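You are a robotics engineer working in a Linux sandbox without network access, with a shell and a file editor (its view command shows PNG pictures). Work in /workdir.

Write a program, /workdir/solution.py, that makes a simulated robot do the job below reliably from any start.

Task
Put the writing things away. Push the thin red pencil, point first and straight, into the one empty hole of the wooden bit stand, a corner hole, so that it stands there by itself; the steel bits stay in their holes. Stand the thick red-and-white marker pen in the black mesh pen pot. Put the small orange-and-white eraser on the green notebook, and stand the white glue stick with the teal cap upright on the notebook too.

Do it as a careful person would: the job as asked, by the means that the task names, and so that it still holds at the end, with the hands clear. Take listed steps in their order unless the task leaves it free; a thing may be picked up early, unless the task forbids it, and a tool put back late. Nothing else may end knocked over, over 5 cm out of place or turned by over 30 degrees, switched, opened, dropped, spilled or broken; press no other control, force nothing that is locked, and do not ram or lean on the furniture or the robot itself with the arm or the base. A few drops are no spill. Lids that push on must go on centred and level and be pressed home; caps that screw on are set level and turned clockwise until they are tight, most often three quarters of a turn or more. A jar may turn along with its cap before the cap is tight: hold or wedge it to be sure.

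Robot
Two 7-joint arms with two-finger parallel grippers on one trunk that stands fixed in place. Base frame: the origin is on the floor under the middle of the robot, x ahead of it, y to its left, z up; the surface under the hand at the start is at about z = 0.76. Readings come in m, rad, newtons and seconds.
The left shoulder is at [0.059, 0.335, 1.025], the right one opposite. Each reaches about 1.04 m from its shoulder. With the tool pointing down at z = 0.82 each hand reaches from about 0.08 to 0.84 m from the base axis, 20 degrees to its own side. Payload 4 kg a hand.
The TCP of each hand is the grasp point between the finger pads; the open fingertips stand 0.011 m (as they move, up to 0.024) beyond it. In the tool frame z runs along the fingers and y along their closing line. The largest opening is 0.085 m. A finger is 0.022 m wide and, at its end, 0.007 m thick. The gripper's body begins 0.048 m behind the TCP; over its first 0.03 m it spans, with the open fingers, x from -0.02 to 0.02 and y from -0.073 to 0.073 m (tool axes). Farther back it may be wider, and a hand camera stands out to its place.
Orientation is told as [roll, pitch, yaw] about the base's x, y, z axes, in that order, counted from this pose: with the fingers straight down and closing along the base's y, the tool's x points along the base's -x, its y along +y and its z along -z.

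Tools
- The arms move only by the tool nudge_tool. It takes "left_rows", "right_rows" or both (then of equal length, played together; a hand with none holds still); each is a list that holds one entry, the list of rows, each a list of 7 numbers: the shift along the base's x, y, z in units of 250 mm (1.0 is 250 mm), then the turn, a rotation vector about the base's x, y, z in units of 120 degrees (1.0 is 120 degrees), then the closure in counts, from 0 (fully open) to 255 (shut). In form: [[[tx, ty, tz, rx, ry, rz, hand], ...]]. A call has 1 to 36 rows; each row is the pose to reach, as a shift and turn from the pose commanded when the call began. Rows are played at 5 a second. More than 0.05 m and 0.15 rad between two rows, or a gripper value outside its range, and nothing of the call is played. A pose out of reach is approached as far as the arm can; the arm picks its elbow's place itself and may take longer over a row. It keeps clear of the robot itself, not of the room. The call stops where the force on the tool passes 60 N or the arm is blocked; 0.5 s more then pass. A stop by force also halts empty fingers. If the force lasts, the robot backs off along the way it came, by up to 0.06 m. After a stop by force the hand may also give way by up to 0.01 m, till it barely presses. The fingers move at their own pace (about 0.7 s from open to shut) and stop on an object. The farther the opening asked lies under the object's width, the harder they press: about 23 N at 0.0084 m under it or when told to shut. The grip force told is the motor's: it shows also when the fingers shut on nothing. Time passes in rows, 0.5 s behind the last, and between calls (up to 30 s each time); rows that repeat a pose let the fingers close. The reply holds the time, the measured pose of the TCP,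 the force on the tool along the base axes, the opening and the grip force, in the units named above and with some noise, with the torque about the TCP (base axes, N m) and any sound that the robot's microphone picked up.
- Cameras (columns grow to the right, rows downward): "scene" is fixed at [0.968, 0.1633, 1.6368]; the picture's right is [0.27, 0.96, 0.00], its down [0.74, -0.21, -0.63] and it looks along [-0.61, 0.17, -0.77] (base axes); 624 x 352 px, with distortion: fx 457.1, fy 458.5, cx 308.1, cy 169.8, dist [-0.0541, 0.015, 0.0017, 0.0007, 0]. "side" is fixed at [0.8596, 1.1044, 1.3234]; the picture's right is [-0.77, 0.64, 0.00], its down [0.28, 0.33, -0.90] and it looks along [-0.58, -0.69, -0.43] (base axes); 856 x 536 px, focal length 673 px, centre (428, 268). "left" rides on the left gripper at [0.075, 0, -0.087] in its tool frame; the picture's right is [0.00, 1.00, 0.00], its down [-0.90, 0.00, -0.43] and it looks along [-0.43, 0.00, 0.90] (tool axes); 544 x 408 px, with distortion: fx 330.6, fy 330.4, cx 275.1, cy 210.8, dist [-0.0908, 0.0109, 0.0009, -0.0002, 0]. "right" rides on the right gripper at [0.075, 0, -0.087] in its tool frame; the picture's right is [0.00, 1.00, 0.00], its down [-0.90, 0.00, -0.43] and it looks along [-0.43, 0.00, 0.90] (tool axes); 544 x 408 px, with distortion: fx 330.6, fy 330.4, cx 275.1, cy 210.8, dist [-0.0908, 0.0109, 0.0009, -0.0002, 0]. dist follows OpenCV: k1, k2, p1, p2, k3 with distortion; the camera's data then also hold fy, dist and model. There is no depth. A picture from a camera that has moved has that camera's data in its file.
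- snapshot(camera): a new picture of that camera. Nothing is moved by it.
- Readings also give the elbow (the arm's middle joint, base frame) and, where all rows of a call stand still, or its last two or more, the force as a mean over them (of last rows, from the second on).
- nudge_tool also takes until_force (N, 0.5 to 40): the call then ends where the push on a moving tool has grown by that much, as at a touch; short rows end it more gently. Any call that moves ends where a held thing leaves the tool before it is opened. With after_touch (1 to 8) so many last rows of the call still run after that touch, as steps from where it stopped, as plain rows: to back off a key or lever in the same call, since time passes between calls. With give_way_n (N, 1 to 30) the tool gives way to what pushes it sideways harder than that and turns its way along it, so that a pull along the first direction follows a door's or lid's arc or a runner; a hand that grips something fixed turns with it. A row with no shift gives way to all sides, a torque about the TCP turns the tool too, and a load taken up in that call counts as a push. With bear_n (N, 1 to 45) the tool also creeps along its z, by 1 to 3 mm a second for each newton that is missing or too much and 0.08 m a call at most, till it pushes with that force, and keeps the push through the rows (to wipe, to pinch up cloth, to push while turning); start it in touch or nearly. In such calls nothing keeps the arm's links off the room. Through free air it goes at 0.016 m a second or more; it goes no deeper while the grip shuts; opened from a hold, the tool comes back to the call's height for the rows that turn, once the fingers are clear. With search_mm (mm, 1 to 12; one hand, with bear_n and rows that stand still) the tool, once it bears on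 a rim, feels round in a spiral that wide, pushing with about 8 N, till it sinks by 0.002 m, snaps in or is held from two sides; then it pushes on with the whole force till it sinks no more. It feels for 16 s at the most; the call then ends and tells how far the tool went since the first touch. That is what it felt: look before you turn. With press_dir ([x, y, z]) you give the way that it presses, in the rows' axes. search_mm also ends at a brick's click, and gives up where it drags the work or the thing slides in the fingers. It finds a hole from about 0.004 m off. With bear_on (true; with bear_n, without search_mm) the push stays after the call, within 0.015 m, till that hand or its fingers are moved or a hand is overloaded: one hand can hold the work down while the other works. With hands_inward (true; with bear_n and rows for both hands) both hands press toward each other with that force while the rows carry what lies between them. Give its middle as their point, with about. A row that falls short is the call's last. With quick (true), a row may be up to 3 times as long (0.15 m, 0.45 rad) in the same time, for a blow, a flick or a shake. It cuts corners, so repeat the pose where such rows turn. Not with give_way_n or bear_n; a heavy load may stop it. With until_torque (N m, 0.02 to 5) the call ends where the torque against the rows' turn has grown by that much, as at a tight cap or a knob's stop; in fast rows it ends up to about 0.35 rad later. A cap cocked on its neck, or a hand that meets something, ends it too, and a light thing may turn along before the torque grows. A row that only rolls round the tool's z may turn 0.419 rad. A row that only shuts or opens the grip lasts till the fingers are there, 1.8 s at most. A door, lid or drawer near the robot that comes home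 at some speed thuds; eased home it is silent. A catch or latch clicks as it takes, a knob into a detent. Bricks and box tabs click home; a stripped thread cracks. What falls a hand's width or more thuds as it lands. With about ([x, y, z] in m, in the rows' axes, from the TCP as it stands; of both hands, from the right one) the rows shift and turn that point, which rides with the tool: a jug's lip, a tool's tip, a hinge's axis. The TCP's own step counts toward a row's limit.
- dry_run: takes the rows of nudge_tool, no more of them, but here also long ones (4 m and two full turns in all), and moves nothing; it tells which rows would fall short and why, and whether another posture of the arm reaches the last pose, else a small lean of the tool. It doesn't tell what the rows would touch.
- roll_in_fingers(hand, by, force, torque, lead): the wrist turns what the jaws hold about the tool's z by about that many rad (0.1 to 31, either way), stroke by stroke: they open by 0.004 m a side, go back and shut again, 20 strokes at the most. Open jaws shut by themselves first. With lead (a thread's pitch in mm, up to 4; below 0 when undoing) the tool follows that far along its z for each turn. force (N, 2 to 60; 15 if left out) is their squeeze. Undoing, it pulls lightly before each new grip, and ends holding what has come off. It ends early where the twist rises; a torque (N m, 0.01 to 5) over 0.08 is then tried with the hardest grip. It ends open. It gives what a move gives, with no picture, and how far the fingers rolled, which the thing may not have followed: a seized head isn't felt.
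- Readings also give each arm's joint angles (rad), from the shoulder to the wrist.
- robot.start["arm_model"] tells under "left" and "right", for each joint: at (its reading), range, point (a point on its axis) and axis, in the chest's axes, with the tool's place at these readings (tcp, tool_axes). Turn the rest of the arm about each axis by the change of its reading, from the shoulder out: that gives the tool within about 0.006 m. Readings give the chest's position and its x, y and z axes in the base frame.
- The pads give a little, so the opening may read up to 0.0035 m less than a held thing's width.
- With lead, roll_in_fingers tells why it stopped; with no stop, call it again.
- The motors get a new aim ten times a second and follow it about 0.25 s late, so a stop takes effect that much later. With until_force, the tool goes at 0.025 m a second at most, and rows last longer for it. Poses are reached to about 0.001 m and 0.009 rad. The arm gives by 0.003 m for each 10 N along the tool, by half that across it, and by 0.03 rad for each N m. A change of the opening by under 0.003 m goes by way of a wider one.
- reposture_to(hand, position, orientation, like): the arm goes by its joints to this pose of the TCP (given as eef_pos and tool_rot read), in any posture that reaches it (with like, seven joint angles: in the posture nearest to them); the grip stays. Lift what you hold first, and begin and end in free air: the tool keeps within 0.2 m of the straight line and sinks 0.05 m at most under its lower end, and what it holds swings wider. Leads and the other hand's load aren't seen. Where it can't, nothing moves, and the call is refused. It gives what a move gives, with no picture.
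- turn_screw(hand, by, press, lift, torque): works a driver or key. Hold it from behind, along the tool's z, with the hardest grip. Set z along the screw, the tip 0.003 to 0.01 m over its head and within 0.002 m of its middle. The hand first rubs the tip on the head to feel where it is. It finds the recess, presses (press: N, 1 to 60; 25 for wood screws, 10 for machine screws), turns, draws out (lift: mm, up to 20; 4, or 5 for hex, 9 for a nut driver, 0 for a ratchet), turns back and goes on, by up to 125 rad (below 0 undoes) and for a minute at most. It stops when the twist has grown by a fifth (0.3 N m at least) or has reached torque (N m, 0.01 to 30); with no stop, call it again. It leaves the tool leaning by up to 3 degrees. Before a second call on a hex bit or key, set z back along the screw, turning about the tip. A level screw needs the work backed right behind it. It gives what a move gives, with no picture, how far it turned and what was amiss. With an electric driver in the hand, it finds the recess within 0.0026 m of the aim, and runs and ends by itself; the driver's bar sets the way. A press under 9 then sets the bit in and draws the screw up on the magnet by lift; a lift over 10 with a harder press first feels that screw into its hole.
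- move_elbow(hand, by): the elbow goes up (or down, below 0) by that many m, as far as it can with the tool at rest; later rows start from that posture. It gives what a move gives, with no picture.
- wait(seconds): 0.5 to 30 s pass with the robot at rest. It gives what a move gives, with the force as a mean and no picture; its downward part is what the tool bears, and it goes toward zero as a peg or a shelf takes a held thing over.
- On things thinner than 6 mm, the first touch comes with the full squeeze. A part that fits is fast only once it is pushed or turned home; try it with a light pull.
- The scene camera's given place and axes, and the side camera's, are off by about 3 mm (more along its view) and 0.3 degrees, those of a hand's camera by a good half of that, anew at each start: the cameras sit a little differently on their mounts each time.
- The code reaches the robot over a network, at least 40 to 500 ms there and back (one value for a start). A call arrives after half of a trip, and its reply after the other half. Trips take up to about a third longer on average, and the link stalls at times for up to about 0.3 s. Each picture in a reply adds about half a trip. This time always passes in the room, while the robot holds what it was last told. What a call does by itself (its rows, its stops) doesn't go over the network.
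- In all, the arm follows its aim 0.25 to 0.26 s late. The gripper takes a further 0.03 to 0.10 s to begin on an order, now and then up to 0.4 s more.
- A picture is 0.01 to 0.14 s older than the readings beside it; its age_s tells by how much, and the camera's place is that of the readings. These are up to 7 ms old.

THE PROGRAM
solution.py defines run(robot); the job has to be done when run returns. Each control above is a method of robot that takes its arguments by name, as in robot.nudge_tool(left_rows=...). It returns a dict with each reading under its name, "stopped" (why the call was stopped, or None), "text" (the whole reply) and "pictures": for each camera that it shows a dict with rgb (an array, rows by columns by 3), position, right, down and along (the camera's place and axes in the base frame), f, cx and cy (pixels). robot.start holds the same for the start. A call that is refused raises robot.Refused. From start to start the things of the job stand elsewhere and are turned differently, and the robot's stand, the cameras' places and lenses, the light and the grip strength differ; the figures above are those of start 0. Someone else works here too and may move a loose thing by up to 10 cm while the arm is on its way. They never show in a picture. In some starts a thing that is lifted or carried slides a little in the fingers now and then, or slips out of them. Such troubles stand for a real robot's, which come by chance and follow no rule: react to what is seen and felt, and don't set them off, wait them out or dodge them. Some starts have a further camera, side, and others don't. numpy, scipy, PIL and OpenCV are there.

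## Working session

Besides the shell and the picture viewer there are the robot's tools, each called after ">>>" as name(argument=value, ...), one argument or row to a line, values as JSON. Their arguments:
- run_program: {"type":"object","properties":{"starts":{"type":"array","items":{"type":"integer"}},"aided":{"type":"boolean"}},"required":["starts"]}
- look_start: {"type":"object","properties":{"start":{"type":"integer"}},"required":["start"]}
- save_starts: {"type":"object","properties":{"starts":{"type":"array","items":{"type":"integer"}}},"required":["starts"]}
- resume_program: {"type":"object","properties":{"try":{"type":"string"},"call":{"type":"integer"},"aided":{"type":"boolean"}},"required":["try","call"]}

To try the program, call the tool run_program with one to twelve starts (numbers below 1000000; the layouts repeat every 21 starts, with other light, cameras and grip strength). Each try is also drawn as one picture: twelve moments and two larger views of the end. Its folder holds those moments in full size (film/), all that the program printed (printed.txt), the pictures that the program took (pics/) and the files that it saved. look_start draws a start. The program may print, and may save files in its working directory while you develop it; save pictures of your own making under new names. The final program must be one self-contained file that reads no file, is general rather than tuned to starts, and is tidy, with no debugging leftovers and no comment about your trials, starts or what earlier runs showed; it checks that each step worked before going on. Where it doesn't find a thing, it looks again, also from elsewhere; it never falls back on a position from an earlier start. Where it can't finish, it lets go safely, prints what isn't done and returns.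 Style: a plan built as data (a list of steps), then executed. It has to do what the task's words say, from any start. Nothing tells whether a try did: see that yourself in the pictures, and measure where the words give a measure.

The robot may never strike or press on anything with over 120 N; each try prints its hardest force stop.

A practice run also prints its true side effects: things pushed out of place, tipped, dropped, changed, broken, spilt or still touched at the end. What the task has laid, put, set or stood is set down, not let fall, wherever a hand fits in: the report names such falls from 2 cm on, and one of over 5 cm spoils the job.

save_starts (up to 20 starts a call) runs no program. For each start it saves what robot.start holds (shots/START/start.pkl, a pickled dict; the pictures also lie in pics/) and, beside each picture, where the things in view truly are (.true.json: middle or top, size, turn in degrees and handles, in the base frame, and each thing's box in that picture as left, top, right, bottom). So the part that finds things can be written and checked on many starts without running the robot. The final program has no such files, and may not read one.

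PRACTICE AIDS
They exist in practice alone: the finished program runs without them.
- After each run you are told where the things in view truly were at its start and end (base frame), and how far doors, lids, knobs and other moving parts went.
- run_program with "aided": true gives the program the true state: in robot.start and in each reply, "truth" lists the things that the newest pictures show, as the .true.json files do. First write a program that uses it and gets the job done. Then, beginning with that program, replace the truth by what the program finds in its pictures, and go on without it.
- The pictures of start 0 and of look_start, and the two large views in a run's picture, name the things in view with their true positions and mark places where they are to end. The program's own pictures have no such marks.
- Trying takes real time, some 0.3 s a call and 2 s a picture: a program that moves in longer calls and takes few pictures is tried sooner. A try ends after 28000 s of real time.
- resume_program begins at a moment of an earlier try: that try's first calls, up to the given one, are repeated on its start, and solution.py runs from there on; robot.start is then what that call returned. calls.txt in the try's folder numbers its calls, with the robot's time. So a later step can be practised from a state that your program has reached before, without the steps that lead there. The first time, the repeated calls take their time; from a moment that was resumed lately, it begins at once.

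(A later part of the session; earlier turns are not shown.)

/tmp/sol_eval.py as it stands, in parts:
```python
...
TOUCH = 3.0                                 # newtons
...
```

>>> run_program(
  starts=[0,2,4,6,7,8],
  aided=true,
)

```text
start 0: the program ran to its end; ended at 133 s after 94 calls; force stops 0; side effects: none; picture: runs/033_start0/film.png
truly, at the start (base frame, m): pencil middle [0.32, 0.35, 0.764], turned -90.0 degrees; stand hole for the size eight star bit top [0.407, 0.428, 0.77], turned -90.0 degrees; marker pen middle [0.32, 0.55, 0.769], turned -90.0 degrees; pen pot middle [0.39, 0.243, 0.809], turned 107.0 degrees; eraser middle [0.33, 0.765, 0.766], turned -62.0 degrees; notebook middle [0.55, 0.592, 0.766], turned 88.0 degrees; glue stick middle [0.436, 0.132, 0.808], turned 0.0 degrees; two millimetre hex bit middle [0.433, 0.428, 0.783], turned 0.0 degrees; size ten star bit middle [0.407, 0.404, 0.783], turned 0.0 degrees; two and a half millimetre hex bit middle [0.433, 0.404, 0.783], turned 0.0 degrees; size fifteen star bit middle [0.407, 0.38, 0.783], turned 0.0 degrees; three millimetre hex bit middle [0.433, 0.38, 0.783], turned 0.0 degrees; size twenty star bit middle [0.407, 0.356, 0.783], turned 0.0 degrees; bit stand middle [0.42, 0.38, 0.769], turned -90.0 degrees; four millimetre hex bit middle [0.433, 0.356, 0.783], turned 0.0 degrees; small cross bit middle [0.407, 0.332, 0.783], turned 0.0 degrees
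truly, at the end (base frame, m): pencil middle [0.402, 0.431, 0.856], turned -24.0 degrees; stand hole for the size eight star bit top [0.407, 0.428, 0.77], turned -90.0 degrees; marker pen middle [0.388, 0.242, 0.831], turned 85.0 degrees; pen pot middle [0.39, 0.243, 0.809], turned 107.0 degrees; eraser middle [0.497, 0.597, 0.779], turned -45.0 degrees; notebook middle [0.55, 0.592, 0.766], turned 88.0 degrees; glue stick middle [0.572, 0.595, 0.821], turned 71.0 degrees

start 2: the program ran to its end; ended at 420 s after 389 calls; force stops 0; side effects: none; picture: runs/033_start2/film.png
truly, at the start (base frame, m): pencil middle [0.544, 0.092, 0.764], turned -135.0 degrees; stand hole for the size eight star bit top [0.661, 0.086, 0.77], turned -135.0 degrees; marker pen middle [0.686, 0.233, 0.769], turned -135.0 degrees; pen pot middle [0.321, -0.083, 0.809], turned 14.0 degrees; eraser middle [0.808, 0.434, 0.766], turned 93.0 degrees; notebook middle [0.859, 0.159, 0.766], turned 45.0 degrees; glue stick middle [0.431, -0.052, 0.808], turned -30.0 degrees; small cross bit middle [0.593, 0.018, 0.783], turned -45.0 degrees; narrow flat bit middle [0.612, -0.001, 0.783], turned -45.0 degrees; size twenty star bit middle [0.61, 0.035, 0.783], turned -45.0 degrees; four millimetre hex bit middle [0.629, 0.016, 0.783], turned -45.0 degrees; left slotted screw middle [0.615, -0.207, 0.777], turned -129.0 degrees; right slotted screw middle [0.6, -0.226, 0.777], turned -129.0 degrees; right cross screw middle [0.63, -0.189, 0.777], turned -129.0 degrees; size fifteen star bit middle [0.627, 0.052, 0.783], turned -45.0 degrees; left cross screw middle [0.645, -0.17, 0.777], turned -129.0 degrees
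truly, at the end (base frame, m): pencil middle [0.635, 0.107, 0.852], turned -36.0 degrees; stand hole for the size eight star bit top [0.656, 0.091, 0.77], turned -132.0 degrees; marker pen middle [0.686, 0.233, 0.769], turned -135.0 degrees; pen pot middle [0.321, -0.083, 0.809], turned 14.0 degrees; eraser middle [0.804, 0.177, 0.779], turned 46.0 degrees; notebook middle [0.859, 0.159, 0.766], turned 45.0 degrees; glue stick middle [0.876, 0.147, 0.821], turned 44.0 degrees; size ten star bit middle [0.639, 0.073, 0.783], turned -41.0 degrees; size fifteen star bit middle [0.624, 0.055, 0.783], turned -43.0 degrees; two millimetre hex bit middle [0.676, 0.074, 0.783], turned -38.0 degrees; two and a half millimetre hex bit middle [0.659, 0.056, 0.783], turned -46.0 degrees; three millimetre hex bit middle [0.643, 0.038, 0.783], turned -42.0 degrees; size twenty star bit middle [0.608, 0.037, 0.783], turned -41.0 degrees; four millimetre hex bit middle [0.627, 0.02, 0.783], turned -42.0 degrees; bit stand middle [0.633, 0.047, 0.769], turned -132.0 degrees; small cross bit middle [0.591, 0.019, 0.783], turned -42.0 degrees
truly, parts that move: right lamp switch turns from -9 (shut) to 9 (open) degrees: 9 at the start, 9 to 9 on the way, 9 at the end; ring light switch turns from -9 (shut) to 9 (open) degrees: 9 at the start, 9 to 9 on the way, 9 at the end
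  a move was refused: it found no way there; nothing moved
  the pencil isn't where it belongs
  a move was refused: it found no way there; nothing moved
  the pencil slipped out of the fingers
  the pencil doesn't stay where it was seen
  the pencil doesn't stay where it was seen
  no grip on the marker serves
  no grip on the marker serves
  no grip on the marker serves
  no grip on the marker serves
  no grip on the marker serves
  no grip on the marker serves
  the pencil doesn't stay where it was seen
  the pencil doesn't stay where it was seen
  the pencil doesn't stay where it was seen
ABORT

start 4: the program ran to its end; ended at 313 s after 299 calls; force stops 0; side effects: none; picture: runs/033_start4/film.png
truly, at the start (base frame, m): pencil middle [0.509, 0.057, 0.764], turned -135.0 degrees; stand hole for the size eight star bit top [0.626, 0.05, 0.77], turned -135.0 degrees; marker pen middle [0.651, 0.198, 0.769], turned -135.0 degrees; pen pot middle [0.414, -0.187, 0.809], turned 49.0 degrees; eraser middle [0.843, 0.456, 0.766], turned -116.0 degrees; notebook middle [0.919, -0.022, 0.766], turned -51.0 degrees; glue stick middle [0.365, -0.133, 0.808], turned -35.0 degrees; small cross bit middle [0.558, -0.018, 0.783], turned -45.0 degrees; narrow flat bit middle [0.576, -0.036, 0.783], turned -45.0 degrees; size twenty star bit middle [0.575, -0.001, 0.783], turned -45.0 degrees; four millimetre hex bit middle [0.593, -0.019, 0.783], turned -45.0 degrees; right slotted screw middle [0.564, -0.261, 0.777], turned -129.0 degrees; screw test block middle [0.587, -0.233, 0.77], turned -129.0 degrees; size fifteen star bit middle [0.592, 0.016, 0.783], turned -45.0 degrees; three millimetre hex bit middle [0.61, -0.002, 0.783],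 turned -45.0 degrees; bit stand middle [0.601, 0.007, 0.769], turned -135.0 degrees
truly, at the end (base frame, m): pencil middle [0.629, 0.043, 0.856], turned 150.0 degrees; stand hole for the size eight star bit top [0.628, 0.046, 0.77], turned -137.0 degrees; marker pen middle [0.676, 0.168, 0.768], turned -143.0 degrees; pen pot middle [0.414, -0.187, 0.809], turned 49.0 degrees; eraser middle [0.867, -0.033, 0.779], turned 161.0 degrees; notebook middle [0.919, -0.022, 0.766], turned -51.0 degrees; glue stick middle [0.925, 0.012, 0.821], turned -22.0 degrees; right lamp switch middle [0.571, -0.947, 1.124], turned to 9.0 degrees (shut -9.0, open 9.0); ring light switch middle [0.61, -0.907, 1.124], turned to 9.0 degrees (shut -9.0, open 9.0); left lamp switch middle [0.65, -0.868, 1.124], turned to 9.0 degrees (shut -9.0, open 9.0)
truly, parts that move: right lamp switch turns from -9 (shut) to 9 (open) degrees: 9 at the start, 9 to 9 on the way, 9 at the end; ring light switch turns from -9 (shut) to 9 (open) degrees: 9 at the start, 9 to 9 on the way, 9 at the end; left lamp switch turns from -9 (shut) to 9 (open) degrees: 9 at the start, 9 to 9 on the way, 9 at the end
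  the pot doesn't stay where it was seen
  the pot doesn't stay where it was seen
  the pot doesn't stay where it was seen
  the pot doesn't stay where it was seen
  the pot doesn't stay where it was seen
  the pot doesn't stay where it was seen
  and the marker slipped out of the fingers
  no grip on the marker serves
  no grip on the marker serves
  no grip on the marker serves
  no grip on the marker serves
  no grip on the marker serves
  no grip on the marker serves
NOT DONE: stand the marker in the pen pot

start 6: the program ran to its end; ended at 149 s after 104 calls; force stops 0; side effects: none; picture: runs/033_start6/film.png
truly, at the start (base frame, m): pencil middle [0.37, 0.4, 0.764], turned -90.0 degrees; stand hole for the size eight star bit top [0.457, 0.478, 0.77], turned -90.0 degrees; marker pen middle [0.37, 0.6, 0.769], turned -90.0 degrees; pen pot middle [0.483, 0.148, 0.809], turned 71.0 degrees; eraser middle [0.519, 0.877, 0.766], turned 43.0 degrees; notebook middle [0.654, 0.596, 0.766], turned -86.0 degrees; glue stick middle [0.438, 0.255, 0.808], turned 176.0 degrees; size ten star bit middle [0.457, 0.454, 0.783], turned 0.0 degrees; size fifteen star bit middle [0.457, 0.43, 0.783], turned 0.0 degrees; two millimetre hex bit middle [0.483, 0.478, 0.783], turned 0.0 degrees; two and a half millimetre hex bit middle [0.483, 0.454, 0.783], turned 0.0 degrees; size twenty star bit middle [0.457, 0.406, 0.783], turned 0.0 degrees; three millimetre hex bit middle [0.483, 0.43, 0.783], turned 0.0 degrees; four millimetre hex bit middle [0.483, 0.406, 0.783], turned 0.0 degrees; small cross bit middle [0.457, 0.382, 0.783], turned 0.0 degrees; bit stand middle [0.47, 0.43, 0.769], turned -90.0 degrees
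truly, at the end (base frame, m): pencil middle [0.452, 0.481, 0.856], turned -27.0 degrees; stand hole for the size eight star bit top [0.456, 0.479, 0.77], turned -90.0 degrees; marker pen middle [0.48, 0.15, 0.831], turned 56.0 degrees; pen pot middle [0.483, 0.148, 0.809], turned 71.0 degrees; eraser middle [0.608, 0.586, 0.779], turned -9.0 degrees; notebook middle [0.654, 0.596, 0.766], turned -85.0 degrees; glue stick middle [0.682, 0.595, 0.821], turned -121.0 degrees

start 7: the program ran to its end; ended at 426 s after 347 calls; force stops 0; side effects: none; picture: runs/033_start7/film.png
truly, at the start (base frame, m): pencil middle [0.544, 0.092, 0.764], turned -135.0 degrees; stand hole for the size eight star bit top [0.661, 0.086, 0.77], turned -135.0 degrees; marker pen middle [0.686, 0.233, 0.769], turned -135.0 degrees; pen pot middle [0.38, -0.02, 0.809], turned -106.0 degrees; eraser middle [0.928, 0.424, 0.766], turned 153.0 degrees; notebook middle [0.9, 0.192, 0.766], turned -37.0 degrees; glue stick middle [0.417, -0.112, 0.808], turned -82.0 degrees; small cross bit middle [0.593, 0.018, 0.783], turned -45.0 degrees; narrow flat bit middle [0.612, -0.001, 0.783], turned -45.0 degrees
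truly, at the end (base frame, m): pencil middle [0.664, 0.078, 0.856], turned 89.0 degrees; stand hole for the size eight star bit top [0.664, 0.082, 0.77], turned -137.0 degrees; marker pen middle [0.382, -0.023, 0.831], turned 123.0 degrees; pen pot middle [0.38, -0.02, 0.809], turned -106.0 degrees; eraser middle [0.94, 0.225, 0.779], turned 142.0 degrees; notebook middle [0.9, 0.192, 0.766], turned -37.0 degrees; glue stick middle [0.841, 0.164, 0.821], turned 55.0 degrees; right lamp switch middle [0.606, -0.911, 1.124], turned to 9.0 degrees (shut -9.0, open 9.0); ring light switch middle [0.646, -0.872, 1.124], turned to 9.0 degrees (shut -9.0, open 9.0)
truly, parts that move: right lamp switch turns from -9 (shut) to 9 (open) degrees: 9 at the start, 9 to 9 on the way, 9 at the end; ring light switch turns from -9 (shut) to 9 (open) degrees: 9 at the start, 9 to 9 on the way, 9 at the end
  the pot doesn't stay where it was seen
  the pot doesn't stay where it was seen
  the pot doesn't stay where it was seen
  the pot doesn't stay where it was seen
  the pot doesn't stay where it was seen
  the pot doesn't stay where it was seen
  the glue slipped out of the fingers
ABORT

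start 8: the program ran to its end; ended at 171 s after 109 calls; force stops 0; side effects: none; picture: runs/033_start8/film.png
truly, at the start (base frame, m): pencil middle [0.544, 0.021, 0.764], turned -135.0 degrees; stand hole for the size eight star bit top [0.661, 0.015, 0.77], turned -135.0 degrees; marker pen middle [0.686, 0.163, 0.769], turned -135.0 degrees; pen pot middle [0.434, -0.247, 0.809], turned 50.0 degrees; eraser middle [0.834, 0.32, 0.766], turned -123.0 degrees; notebook middle [0.909, 0.123, 0.766], turned -32.0 degrees; glue stick middle [0.528, -0.113, 0.808], turned 35.0 degrees; size twenty star bit middle [0.61, -0.036, 0.783], turned -45.0 degrees; small cross bit middle [0.593, -0.053, 0.783], turned -45.0 degrees
truly, at the end (base frame, m): pencil middle [0.664, 0.01, 0.856], turned 121.0 degrees; stand hole for the size eight star bit top [0.662, 0.013, 0.77], turned -136.0 degrees; marker pen middle [0.435, -0.247, 0.831], turned -101.0 degrees; pen pot middle [0.434, -0.247, 0.809], turned 50.0 degrees; eraser middle [0.912, 0.181, 0.779], turned -167.0 degrees; notebook middle [0.909, 0.123, 0.766], turned -32.0 degrees; glue stick middle [0.894, 0.1, 0.821], turned 97.0 degrees; right lamp switch middle [0.606, -0.982, 1.124], turned to 9.0 degrees (shut -9.0, open 9.0)
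truly, parts that move: right lamp switch turns from -9 (shut) to 9 (open) degrees: 9 at the start, 9 to 9 on the way, 9 at the end
  the pencil slipped out of the fingers
```

```bash
cd /workdir && cat > dev/lg.sh <<'E'
#!/bin/bash
# lg.sh run from to
sed -e 's/ cpu [0-9.]*//' -e 's/ f\[[^]]*\]//' -e 's/STOP stopped in row \([0-9]*\) ([a-z]* hand): the force on the tool changed.*/TOUCH/' -e 's/centre \[[^]]*\] true/true/' -e 's/ hole \[.*//' -e 's/^ *//' -e 's/\b0\.\([0-9]\)/.\1/g' /workdir/runs/$1/log.txt | grep -v -E "snap|paint_ends|${4:-zzzz}" | sed -n "$2,$3p" | cut -c1-${W:-130}
E
chmod +x dev/lg.sh; dev/lg.sh 033_start7 1 2000 | grep -n -E "pot|>>>" | head -40; echo; dev/lg.sh 033_start4 1 2000 | grep -n -E "pot|>>>" | head -16
```

```text
5:see pot .65 [.380 -.026] up err [0 -6 0]
6:see pot .66 [.380 -.018] up err [0 2 0]
79:LOST pot .33 shows 1.00 err [-2 4 0]
80:see pot .35 [.380 -.014] up err [0 6 0]
84:LOST pot .36 shows 1.00 err [0 4 0]
85:see pot .38 [.380 -.016] up err [0 4 0]
88:LOST pot .36 shows 1.00 err [0 4 0]
89:see pot .38 [.380 -.016] up err [0 4 0]
92:LOST pot .35 shows 1.00 err [2 6 0]
93:see pot .34 [.382 -.014] up err [2 6 0]
97:LOST pot .39 shows 1.00 err [0 6 0]
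98:see pot .37 [.380 -.014] up err [0 6 0]
101:LOST pot .38 shows 1.00 err [0 4 0]
102:>>>   the pot doesn't stay where it was seen
103:see pot .39 [.378 -.016] up err [-2 4 0]
107:LOST pot .35 shows 1.00 err [-2 4 0]
108:see pot .35 [.380 -.016] up err [0 4 0]
111:LOST pot .36 shows 1.00 err [0 6 0]
112:see pot .36 [.380 -.016] up err [0 4 0]
116:LOST pot .36 shows 1.00 err [0 4 0]
117:see pot .38 [.380 -.016] up err [0 4 0]
120:LOST pot .37 shows 1.00 err [0 4 0]
121:see pot .37 [.382 -.014] up err [2 6 0]
124:LOST pot .38 shows 1.00 err [0 4 0]
125:see pot .37 [.380 -.016] up err [0 4 0]
128:LOST pot .37 shows 1.00 err [0 4 0]
129:>>>   the pot doesn't stay where it was seen
137:see pot .29 [.660 .148] up err [280 168 0]
140:LOST pot .29 shows .79 err [164 136 0]
141:see pot .28 [.542 .116] up err [162 136 0]
144:see pot .26 [.382 -.016] up err [2 4 0]
161:LOST pot .36 shows 1.00 err [2 6 0]
162:see pot .37 [.382 -.014] up err [2 6 0]
166:LOST pot .37 shows 1.00 err [2 6 0]
167:see pot .38 [.380 -.016] up err [0 4 0]
170:LOST pot .37 shows 1.00 err [0 6 0]
171:see pot .36 [.378 -.016] up err [-2 4 0]
175:LOST pot .37 shows 1.00 err [2 6 0]
176:see pot .36 [.382 -.014] up err [2 6 0]
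180:LOST pot .38 shows 1.00 err [0 4 0]

8:see pot .55 [.412 -.186] up err [-2 1 0]
81:LOST pot .33 shows 1.00 err [-2 1 0]
82:see pot .32 [.412 -.186] up err [-2 1 0]
85:LOST pot .31 shows 1.00 err [-2 1 0]
86:see pot .32 [.412 -.186] up err [-2 1 0]
89:LOST pot .31 shows 1.00 err [0 1 0]
90:see pot .30 [.414 -.186] up err [0 1 0]
93:LOST pot .34 shows 1.00 err [0 1 0]
94:see pot .33 [.414 -.186] up err [0 1 0]
97:LOST pot .30 shows 1.00 err [0 1 0]
98:see pot .32 [.414 -.186] up err [0 1 0]
101:LOST pot .33 shows 1.00 err [0 1 0]
102:>>>   the pot doesn't stay where it was seen
103:see pot .33 [.414 -.186] up err [0 1 0]
106:LOST pot .29 shows 1.00 err [0 1 0]
107:see pot .31 [.412 -.186] up err [-2 1 0]
```

```bash
cd /workdir && ls && wc -l src/*.py && ls runs | tail -12
```

```text
dev
log.txt
pics
runs
shots
solution.py
src
start0
view
   54 src/00_head.py
  136 src/10_things.py
  163 src/20_vision.py
   37 src/25_pot.py
  117 src/26_stand.py
   97 src/28_hand.py
  132 src/30_model.py
  166 src/40_arm.py
  185 src/50_desk.py
  197 src/60_take.py
  220 src/70_put.py
  110 src/80_plan.py
 1614 total
031_start33
031_start5
032_start0
032_start10
032_start2
032_start30
033_start0
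033_start2
033_start4
033_start6
033_start7
033_start8
```

```bash
cd /workdir && cat src/00_head.py src/10_things.py src/20_vision.py
```

```text
"""Put the writing things away: pencil into the bit stand, marker into the pen pot,
eraser and glue stick onto the notebook.

Things are found by fitting small colour models to the pictures. Every move is chosen
with a model of the arm and of what stands on the table. The job itself is the list PLAN.
"""
import itertools
from contextlib import suppress
from dataclasses import dataclass, replace

import cv2
import numpy as np
from scipy.spatial.transform import Rotation
from scipy.stats import theilslopes

TABLE = 0.76
UP = np.array([0.0, 0.0, 1.0])
HANDS = ("left", "right")


class Setback(Exception):
    """A try at a step went wrong in a way that another try may mend."""


class Slipped(Setback):
    """The held thing has left the fingers."""


def unit(v):
    return v / np.maximum(np.linalg.norm(v, axis=-1, keepdims=True), 1e-9)


def level(yaw):
    """Level unit vector(s) with this heading."""
    yaw = np.asarray(yaw, float)
    return np.stack([np.cos(yaw), np.sin(yaw), np.zeros_like(yaw)], -1)


def wrap(angle):
    return (angle + np.pi) % (2 * np.pi) - np.pi


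def ramp(x, zero, one):
    return np.clip((x - zero) / (one - zero), 0.0, 1.0)


def apart(a, b):
    """Distance between two points as seen from above."""
    return float(np.hypot(a[0] - b[0], a[1] - b[1]))


def grid(*axes):
    return np.array(list(itertools.product(*axes)), float)


# ---------------------------------------------------------------- the things

@dataclass(frozen=True)
class Kind:
    """Size and looks of a thing. Its own x runs along its length; z points up or,
    on a round thing, toward the camera. A patch is (colour, wanted, weight, points)."""
    size: tuple
    round: bool = False
    key: str = ""           # the colour by which it is first noticed ...
    key_x: float = 0.0      # ... and where along its length that colour lies
    patches: tuple = ()
    sway: float = 0.0       # how far its top may lean out when it stands


def barrel(start, end, radius, count):
    """Points on the near side of a round thing."""
    return np.array([[x, radius * np.sin(a), radius * np.cos(a)]
                     for x in np.linspace(start, end, count) for a in (-0.75, 0.0, 0.75)])


def flanks(start, end, offset, count):
    return grid(np.linspace(start, end, count), (-offset, offset), (0.0,))


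def outline(start, end, half_width, heights, count=5):
    """Points round a rectangle."""
    sides = grid(np.linspace(start, end, count), (-half_width, half_width), heights)
    return np.vstack([sides, grid((start, end), (-half_width / 3, half_width / 3), heights)])


HOLES = grid((-0.048, -0.024, 0.0, 0.024, 0.048), (-0.013, 0.013), (0.0095,))
CORNER_HOLES = HOLES[np.abs(HOLES[:, 0]) > 0.04]
HOLE_DEPTH = 0.009
BIT_HEIGHT = 0.016          # above the stand
PAINT_END = 0.0714          # from the pencil's middle toward its point
PAINT_LENGTH = 0.136
POT_FLOOR = 0.005

KINDS = {
    "pencil": Kind((0.172, 0.0076, 0.0076), True, "red", 0.0, (
        ("red", True, 3.0, barrel(-0.055, 0.066, 0.003, 9)),
        ("red", True, 1.0, np.vstack([barrel(-0.061, -0.058, 0.003, 2), barrel(0.0695, 0.0725, 0.003, 2)])),
        ("red", False, 1.0, np.vstack([barrel(-0.068, -0.065, 0.003, 2), barrel(0.0765, 0.0795, 0.002, 2)])),
        ("red", False, 1.5, flanks(-0.055, 0.066, 0.008, 7)),
        ("white", True, 0.4, barrel(-0.074, -0.066, 0.002, 3)),
        ("pink", True, 0.3, barrel(-0.083, -0.080, 0.002, 2)),
        ("tan", True, 0.4, barrel(0.077, 0.083, 0.001, 3))), 0.008),
    "marker": Kind((0.135, 0.018, 0.018), True, "red", 0.043, (
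        ("red", True, 3.0, barrel(0.021, 0.064, 0.0085, 6)),
        ("white", True, 2.0, barrel(-0.056, 0.014, 0.008, 6)),
        ("red", True, 0.5, barrel(-0.065, -0.063, 0.005, 2)),
        ("red", False, 1.0, np.vstack([flanks(0.022, 0.064, 0.015, 4), flanks(0.076, 0.082, 0.003, 2)])),
        ("white", False, 0.3, flanks(-0.05, 0.01, 0.014, 4))), 0.045),
    "glue": Kind((0.097, 0.025, 0.025), True, "teal", 0.036, (
        ("teal", True, 3.0, np.vstack([barrel(0.016, 0.045, 0.0115, 4), flanks(0.018, 0.045, 0.010, 3),
                                       grid((0.047,), (0.0,), (-0.009, 0.0))])),
        ("teal", False, 1.5, np.vstack([flanks(0.018, 0.045, 0.018, 4), grid((0.055,), (-0.006, 0.006), (-0.016,))])),
        ("white", True, 0.8, np.vstack([barrel(-0.024, 0.008, 0.011, 4), barrel(-0.045, -0.040, 0.011, 2)])),
        ("white", False, 0.2, flanks(-0.044, 0.0, 0.018, 4)))),
    "eraser": Kind((0.062, 0.022, 0.012), False, "orange", -0.012, (
        ("orange", True, 3.0, outline(-0.029, 0.006, 0.009, (-0.004, 0.006), 4)),
        ("white", True, 2.0, outline(0.013, 0.028, 0.008, (0.006,), 3)),
        ("orange", False, 1.5, outline(-0.043, 0.024, 0.022, (0.0,), 5)),
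        ("white", False, 0.4, outline(0.012, 0.042, 0.021, (0.0,), 3)[[0, 1, 2, 3, 4, 5, 8, 9]]))),
    "notebook": Kind((0.21, 0.15, 0.013), False, "green", 0.0, (
        ("green", True, 2.0, outline(-0.100, 0.100, 0.068, (0.0065,), 7)),
        ("green", True, 1.0, grid(np.linspace(-0.08, 0.08, 5), (-0.045, 0.0, 0.045), (0.0065,))),
        ("green", False, 1.0, outline(-0.117, 0.117, 0.087, (0.0,), 7)))),
    "stand": Kind((0.128, 0.056, 0.019), False, "wood", 0.0, (
        ("wood", True, 2.0, outline(-0.061, 0.061, 0.0255, (0.0095,), 9)),
        ("wood", True, 1.0, grid((-0.058, -0.036, -0.012, 0.012, 0.036, 0.058), (-0.013, 0.0, 0.013), (0.0095,))),
        ("wood", False, 2.0, outline(-0.080, 0.080, 0.044, (0.0,), 7)),
        ("wood", False, 0.3, HOLES))),
    "pot": Kind((0.098, 0.08, 0.08), True),
}


@dataclass
class Thing:
    """Where a thing is: its middle and the direction of its length."""
    name: str
    centre: np.ndarray
    axis: np.ndarray
    score: float = 1.0

    @property
    def kind(self):
        return KINDS[self.name]

    @property
    def yaw(self):
        return float(np.arctan2(self.axis[1], self.axis[0]))

    @property
    def upright(self):
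        return abs(self.axis[2]) > 0.7

    @property
    def slope(self):
        """The sine of its lean, if it is upright."""
        return float(np.hypot(*self.axis[:2]))

    @property
    def height(self):
        return self.kind.size[0 if self.upright else 2]

    @property
    def top(self):
        return self.centre[2] + self.height / 2

    @property
    def foot(self):
        return self.centre[2] - self.height / 2

    @property
    def frame(self):
        """Axes of a thing that lies flat, as columns."""
        return np.column_stack([self.axis, np.cross(UP, self.axis), UP])

    def point(self, local):
        return self.centre + np.asarray(local) @ self.frame.T

    def inset(self, points):
        """How far points lie inside the outline of a thing that lies flat."""
        local = (np.asarray(points) - self.centre) @ self.frame
        return (np.array(self.kind.size[:2]) / 2 - np.abs(local[..., :2])).min(-1)



def outline_of(thing):
    """Points spread over a thing, to tell how much of it a picture shows."""
    length, width, _ = thing.kind.size
    spine = thing.centre + np.linspace(-0.5, 0.5, 7)[:, None] * length * thing.axis
    sides = np.array([[1, 0, 0], [0, 1, 0]]) if thing.upright else thing.frame.T[1:2]
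    return np.vstack([spine + way * width / 2 * side for side in sides for way in (-1, 1)])

# ---------------------------------------------------------------- seeing

FOUND = 0.62    # a fit this good counts as a sighting
UNSEEN = 0.55   # what a hidden point adds to a fit


def colour_maps(rgb):
    """For each colour name, how much each pixel looks like it (0 to 1)."""
    hue, sat, value = cv2.split(cv2.cvtColor(rgb.astype(np.float32) / 255, cv2.COLOR_RGB2HSV))
    hue = (hue + 60) % 360 - 60
    coloured = ramp(sat * value, 0.05, 0.11)

    def hues(low, high, soft):
        return ramp(hue, low - soft, low + soft) * ramp(hue, high + soft, high - soft) * coloured

    lit = ramp(value, 0.22, 0.36)
    maps = {
        "red": hues(-16, 15, 4) * ramp(sat, 0.38, 0.58),
        "pink": hues(-16, 17, 4) * ramp(sat, 0.18, 0.32) * lit,
        "orange": hues(15, 36, 3) * ramp(sat, 0.40, 0.56) * ramp(value, 0.36, 0.56),
        "tan": hues(20, 46, 4) * ramp(sat, 0.22, 0.40) * lit,
        "wood": hues(22, 42, 4) * ramp(sat, 0.22, 0.34) * ramp(sat, 0.82, 0.70) * ramp(value, 0.28, 0.44),
        "green": hues(85, 145, 8) * ramp(sat, 0.18, 0.30),
        "teal": hues(155, 195, 6) * ramp(sat, 0.25, 0.42),
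        "white": ramp(sat, 0.38, 0.24) * ramp(value, 0.15, 0.85),
    }
    return {name: image.astype(np.float32) for name, image in maps.items()}


def sample(image, pixels):
    """The image's values at pixel positions of any shape."""
    flat = np.clip(pixels, -9, 9999).reshape(-1, 2).astype(np.float32)
    padded = np.resize(flat, (len(flat) // 1024 + 1, 1024, 2))
    values = cv2.remap(image, padded, None, cv2.INTER_LINEAR, borderMode=cv2.BORDER_CONSTANT)
    return values.reshape(-1)[:len(flat)].reshape(pixels.shape[:-1])


class View:
    """A picture with its camera. `covered` lists corner sets of what blocks the view."""

    def __init__(self, picture, covered=()):
        self.rgb = np.asarray(picture["rgb"], np.uint8)
        self.eye = np.array(picture["position"], float)
        self.axes = np.array([picture[key] for key in ("right", "down", "along")], float)
        self.focal = np.array([picture["f"], picture.get("fy", picture["f"])], float)
        self.middle = np.array([picture["cx"], picture["cy"]], float)
        self.dist = np.array(picture.get("dist", np.zeros(5)), float)
        self.colour = colour_maps(self.rgb)
        self.shade = np.log(self.rgb.astype(np.float32).mean(2) + 12)
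        self.open = np.ones(self.rgb.shape[:2], np.float32)
        for corners in covered:
            hull = cv2.convexHull(np.round(self.project(corners, limit=9.0)).astype(np.int32))
            cv2.fillConvexPoly(self.open, hull, 0.0)

    def project(self, points, limit=1.3):
        local = (np.asarray(points) - self.eye) @ self.axes.T
        depth = np.maximum(local[..., 2], 1e-3)
        x, y = np.clip(local[..., 0] / depth, -limit, limit), np.clip(local[..., 1] / depth, -limit, limit)
        k1, k2, p1, p2 = self.dist[:4]
        r2 = np.minimum(x * x + y * y, 2.0)
        scale = 1 + r2 * (k1 + k2 * r2)
        u = x * scale + 2 * p1 * x * y + p2 * (r2 + 2 * x * x)
        v = y * scale + 2 * p2 * x * y + p1 * (r2 + 2 * y * y)
        return np.stack([u, v], -1) * self.focal + self.middle

    def rays(self, pixels):
        matrix = np.array([[self.focal[0], 0, self.middle[0]], [0, self.focal[1], self.middle[1]], [0, 0, 1]])
        flat = cv2.undistortPoints(np.array(pixels, float).reshape(-1, 1, 2), matrix, self.dist)[:, 0]
        return unit(np.column_stack([flat, np.ones(len(flat))]) @ self.axes)

    def on_plane(self, pixels, z):
        rays = self.rays(pixels)
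        return self.eye + rays * ((z - self.eye[2]) / np.minimum(rays[:, 2:], -1e-3))

    def shows(self, points):
        """The share of these points that is in the picture and not covered."""
        return float(sample(self.open, self.project(points)).mean())

    def match(self, kind, centres, axes, tops=UP):
        """How well the picture agrees (0 to 1) with a thing of this kind at each of many poses."""
        end_on = 0.0
        if kind.round:
            tops = self.eye - centres
            tops = tops - axes * (tops * axes).sum(-1, keepdims=True)
            end_on = ramp(np.linalg.norm(tops, axis=-1), 0.06, 0.025)
        tops = unit(np.broadcast_to(tops, centres.shape))
        frames = np.stack([axes, np.cross(tops, axes), tops], 1)
        total = 0.0
        for colour, wanted, weight, points in kind.patches:
            pixels = self.project(centres[:, None] + points @ frames)
            value, seen = sample(self.colour[colour], pixels), sample(self.open, pixels)
            agreement = (seen * (value if wanted else 1 - value) + (1 - seen) * UNSEEN).mean(1)
            if colour != kind.key:
                agreement += end_on * (UNSEEN - agreement)
            total = total + weight * np.log(0.1 + 0.9 * agreement)
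        return np.exp(total / sum(patch[2] for patch in kind.patches))


def climb(score, start, steps, shrinks=5):
    """Pattern search for the best parameters; `score` rates many sets at once."""
    best, moves = np.array(start, float), grid(*[(0, -1, 1)] * len(steps)) * steps
    for _ in range(40):
        scores = score(best + moves)
        index = int(np.argmax(scores))
        best = best + moves[index]
        if index == 0:
            moves, shrinks = moves / 2, shrinks - 1
            if shrinks == 0:
                break
    return best, float(scores[index])


def in_workspace(points):
    return (points[..., 0] > 0.15) & (points[..., 0] < 1.2) & (np.abs(points[..., 1]) < 1.2)


def find(view, name, support=TABLE, upright=0, near=None, within=0.15, avoid=()):
    """The best fit of a thing that rests at the height `support`, or None. It lies flat, or
    stands with its x pointing up (`upright` 1) or down (-1)."""
    kind = KINDS[name]
    z = support + kind.size[0 if upright else 2] / 2
    mask = (view.colour[kind.key] * view.open > 0.5).astype(np.uint8)
    _, labels, stats, _ = cv2.connectedComponentsWithStats(mask)
    if len(rows) < 4:
        return None
    seeds = view.on_plane(np.column_stack([columns, rows]), z + upright * kind.key_x)
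    pixel_area = (np.linalg.norm(seeds - view.eye, axis=1) / view.focal[0]) ** 2
    keep = in_workspace(seeds) & (stats[labels[rows, columns], cv2.CC_STAT_AREA] * pixel_area < 0.06)
    if near is not None:
        keep &= np.linalg.norm(seeds[:, :2] - near[:2], axis=1) < within + abs(kind.key_x)
    for place in avoid:
        keep &= np.linalg.norm(seeds[:, :2] - place[:2], axis=1) > kind.size[0] / 2
    if not keep.any():
        return None
    cell = max(0.005, kind.size[1] / 5)
    seeds = seeds[keep]
    seeds = seeds[np.unique(np.round(seeds[:, :2] / cell), axis=0, return_index=True)[1], :2]
    seeds = seeds[::len(seeds) // 700 + 1]
    yaws = [0.0] if upright else np.linspace(-np.pi, np.pi, 60 if name == "pencil" else 24, endpoint=False)

    def poses(params):
        axes = np.tile(upright * UP, (len(params), 1)) if upright else level(params[:, 2])
        return np.column_stack([params[:, :2], np.full(len(params), z)]), axes

    def score(params):
        return view.match(kind, *poses(params))

    guesses = np.column_stack([np.repeat(seeds, len(yaws), 0), np.tile(yaws, len(seeds))])
    if not upright:
        guesses[:, :2] -= kind.key_x * level(guesses[:, 2])[:, :2]
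    scores = score(guesses)
    fits = []
    for _ in range(4):
        guess = guesses[np.argmax(scores)]
        fits.append(climb(score, guess, [0.004, 0.004, 0.06]))
        alike = np.linalg.norm(guesses[:, :2] - guess[:2], axis=1) < 0.03
        scores[alike & (np.abs(wrap(guesses[:, 2] - guess[2])) < 0.8)] = 0.0
    params, quality = max(fits, key=lambda fit: fit[1])
    centres, axes = poses(params[None])
    return Thing(name, centres[0], axes[0], quality)
```

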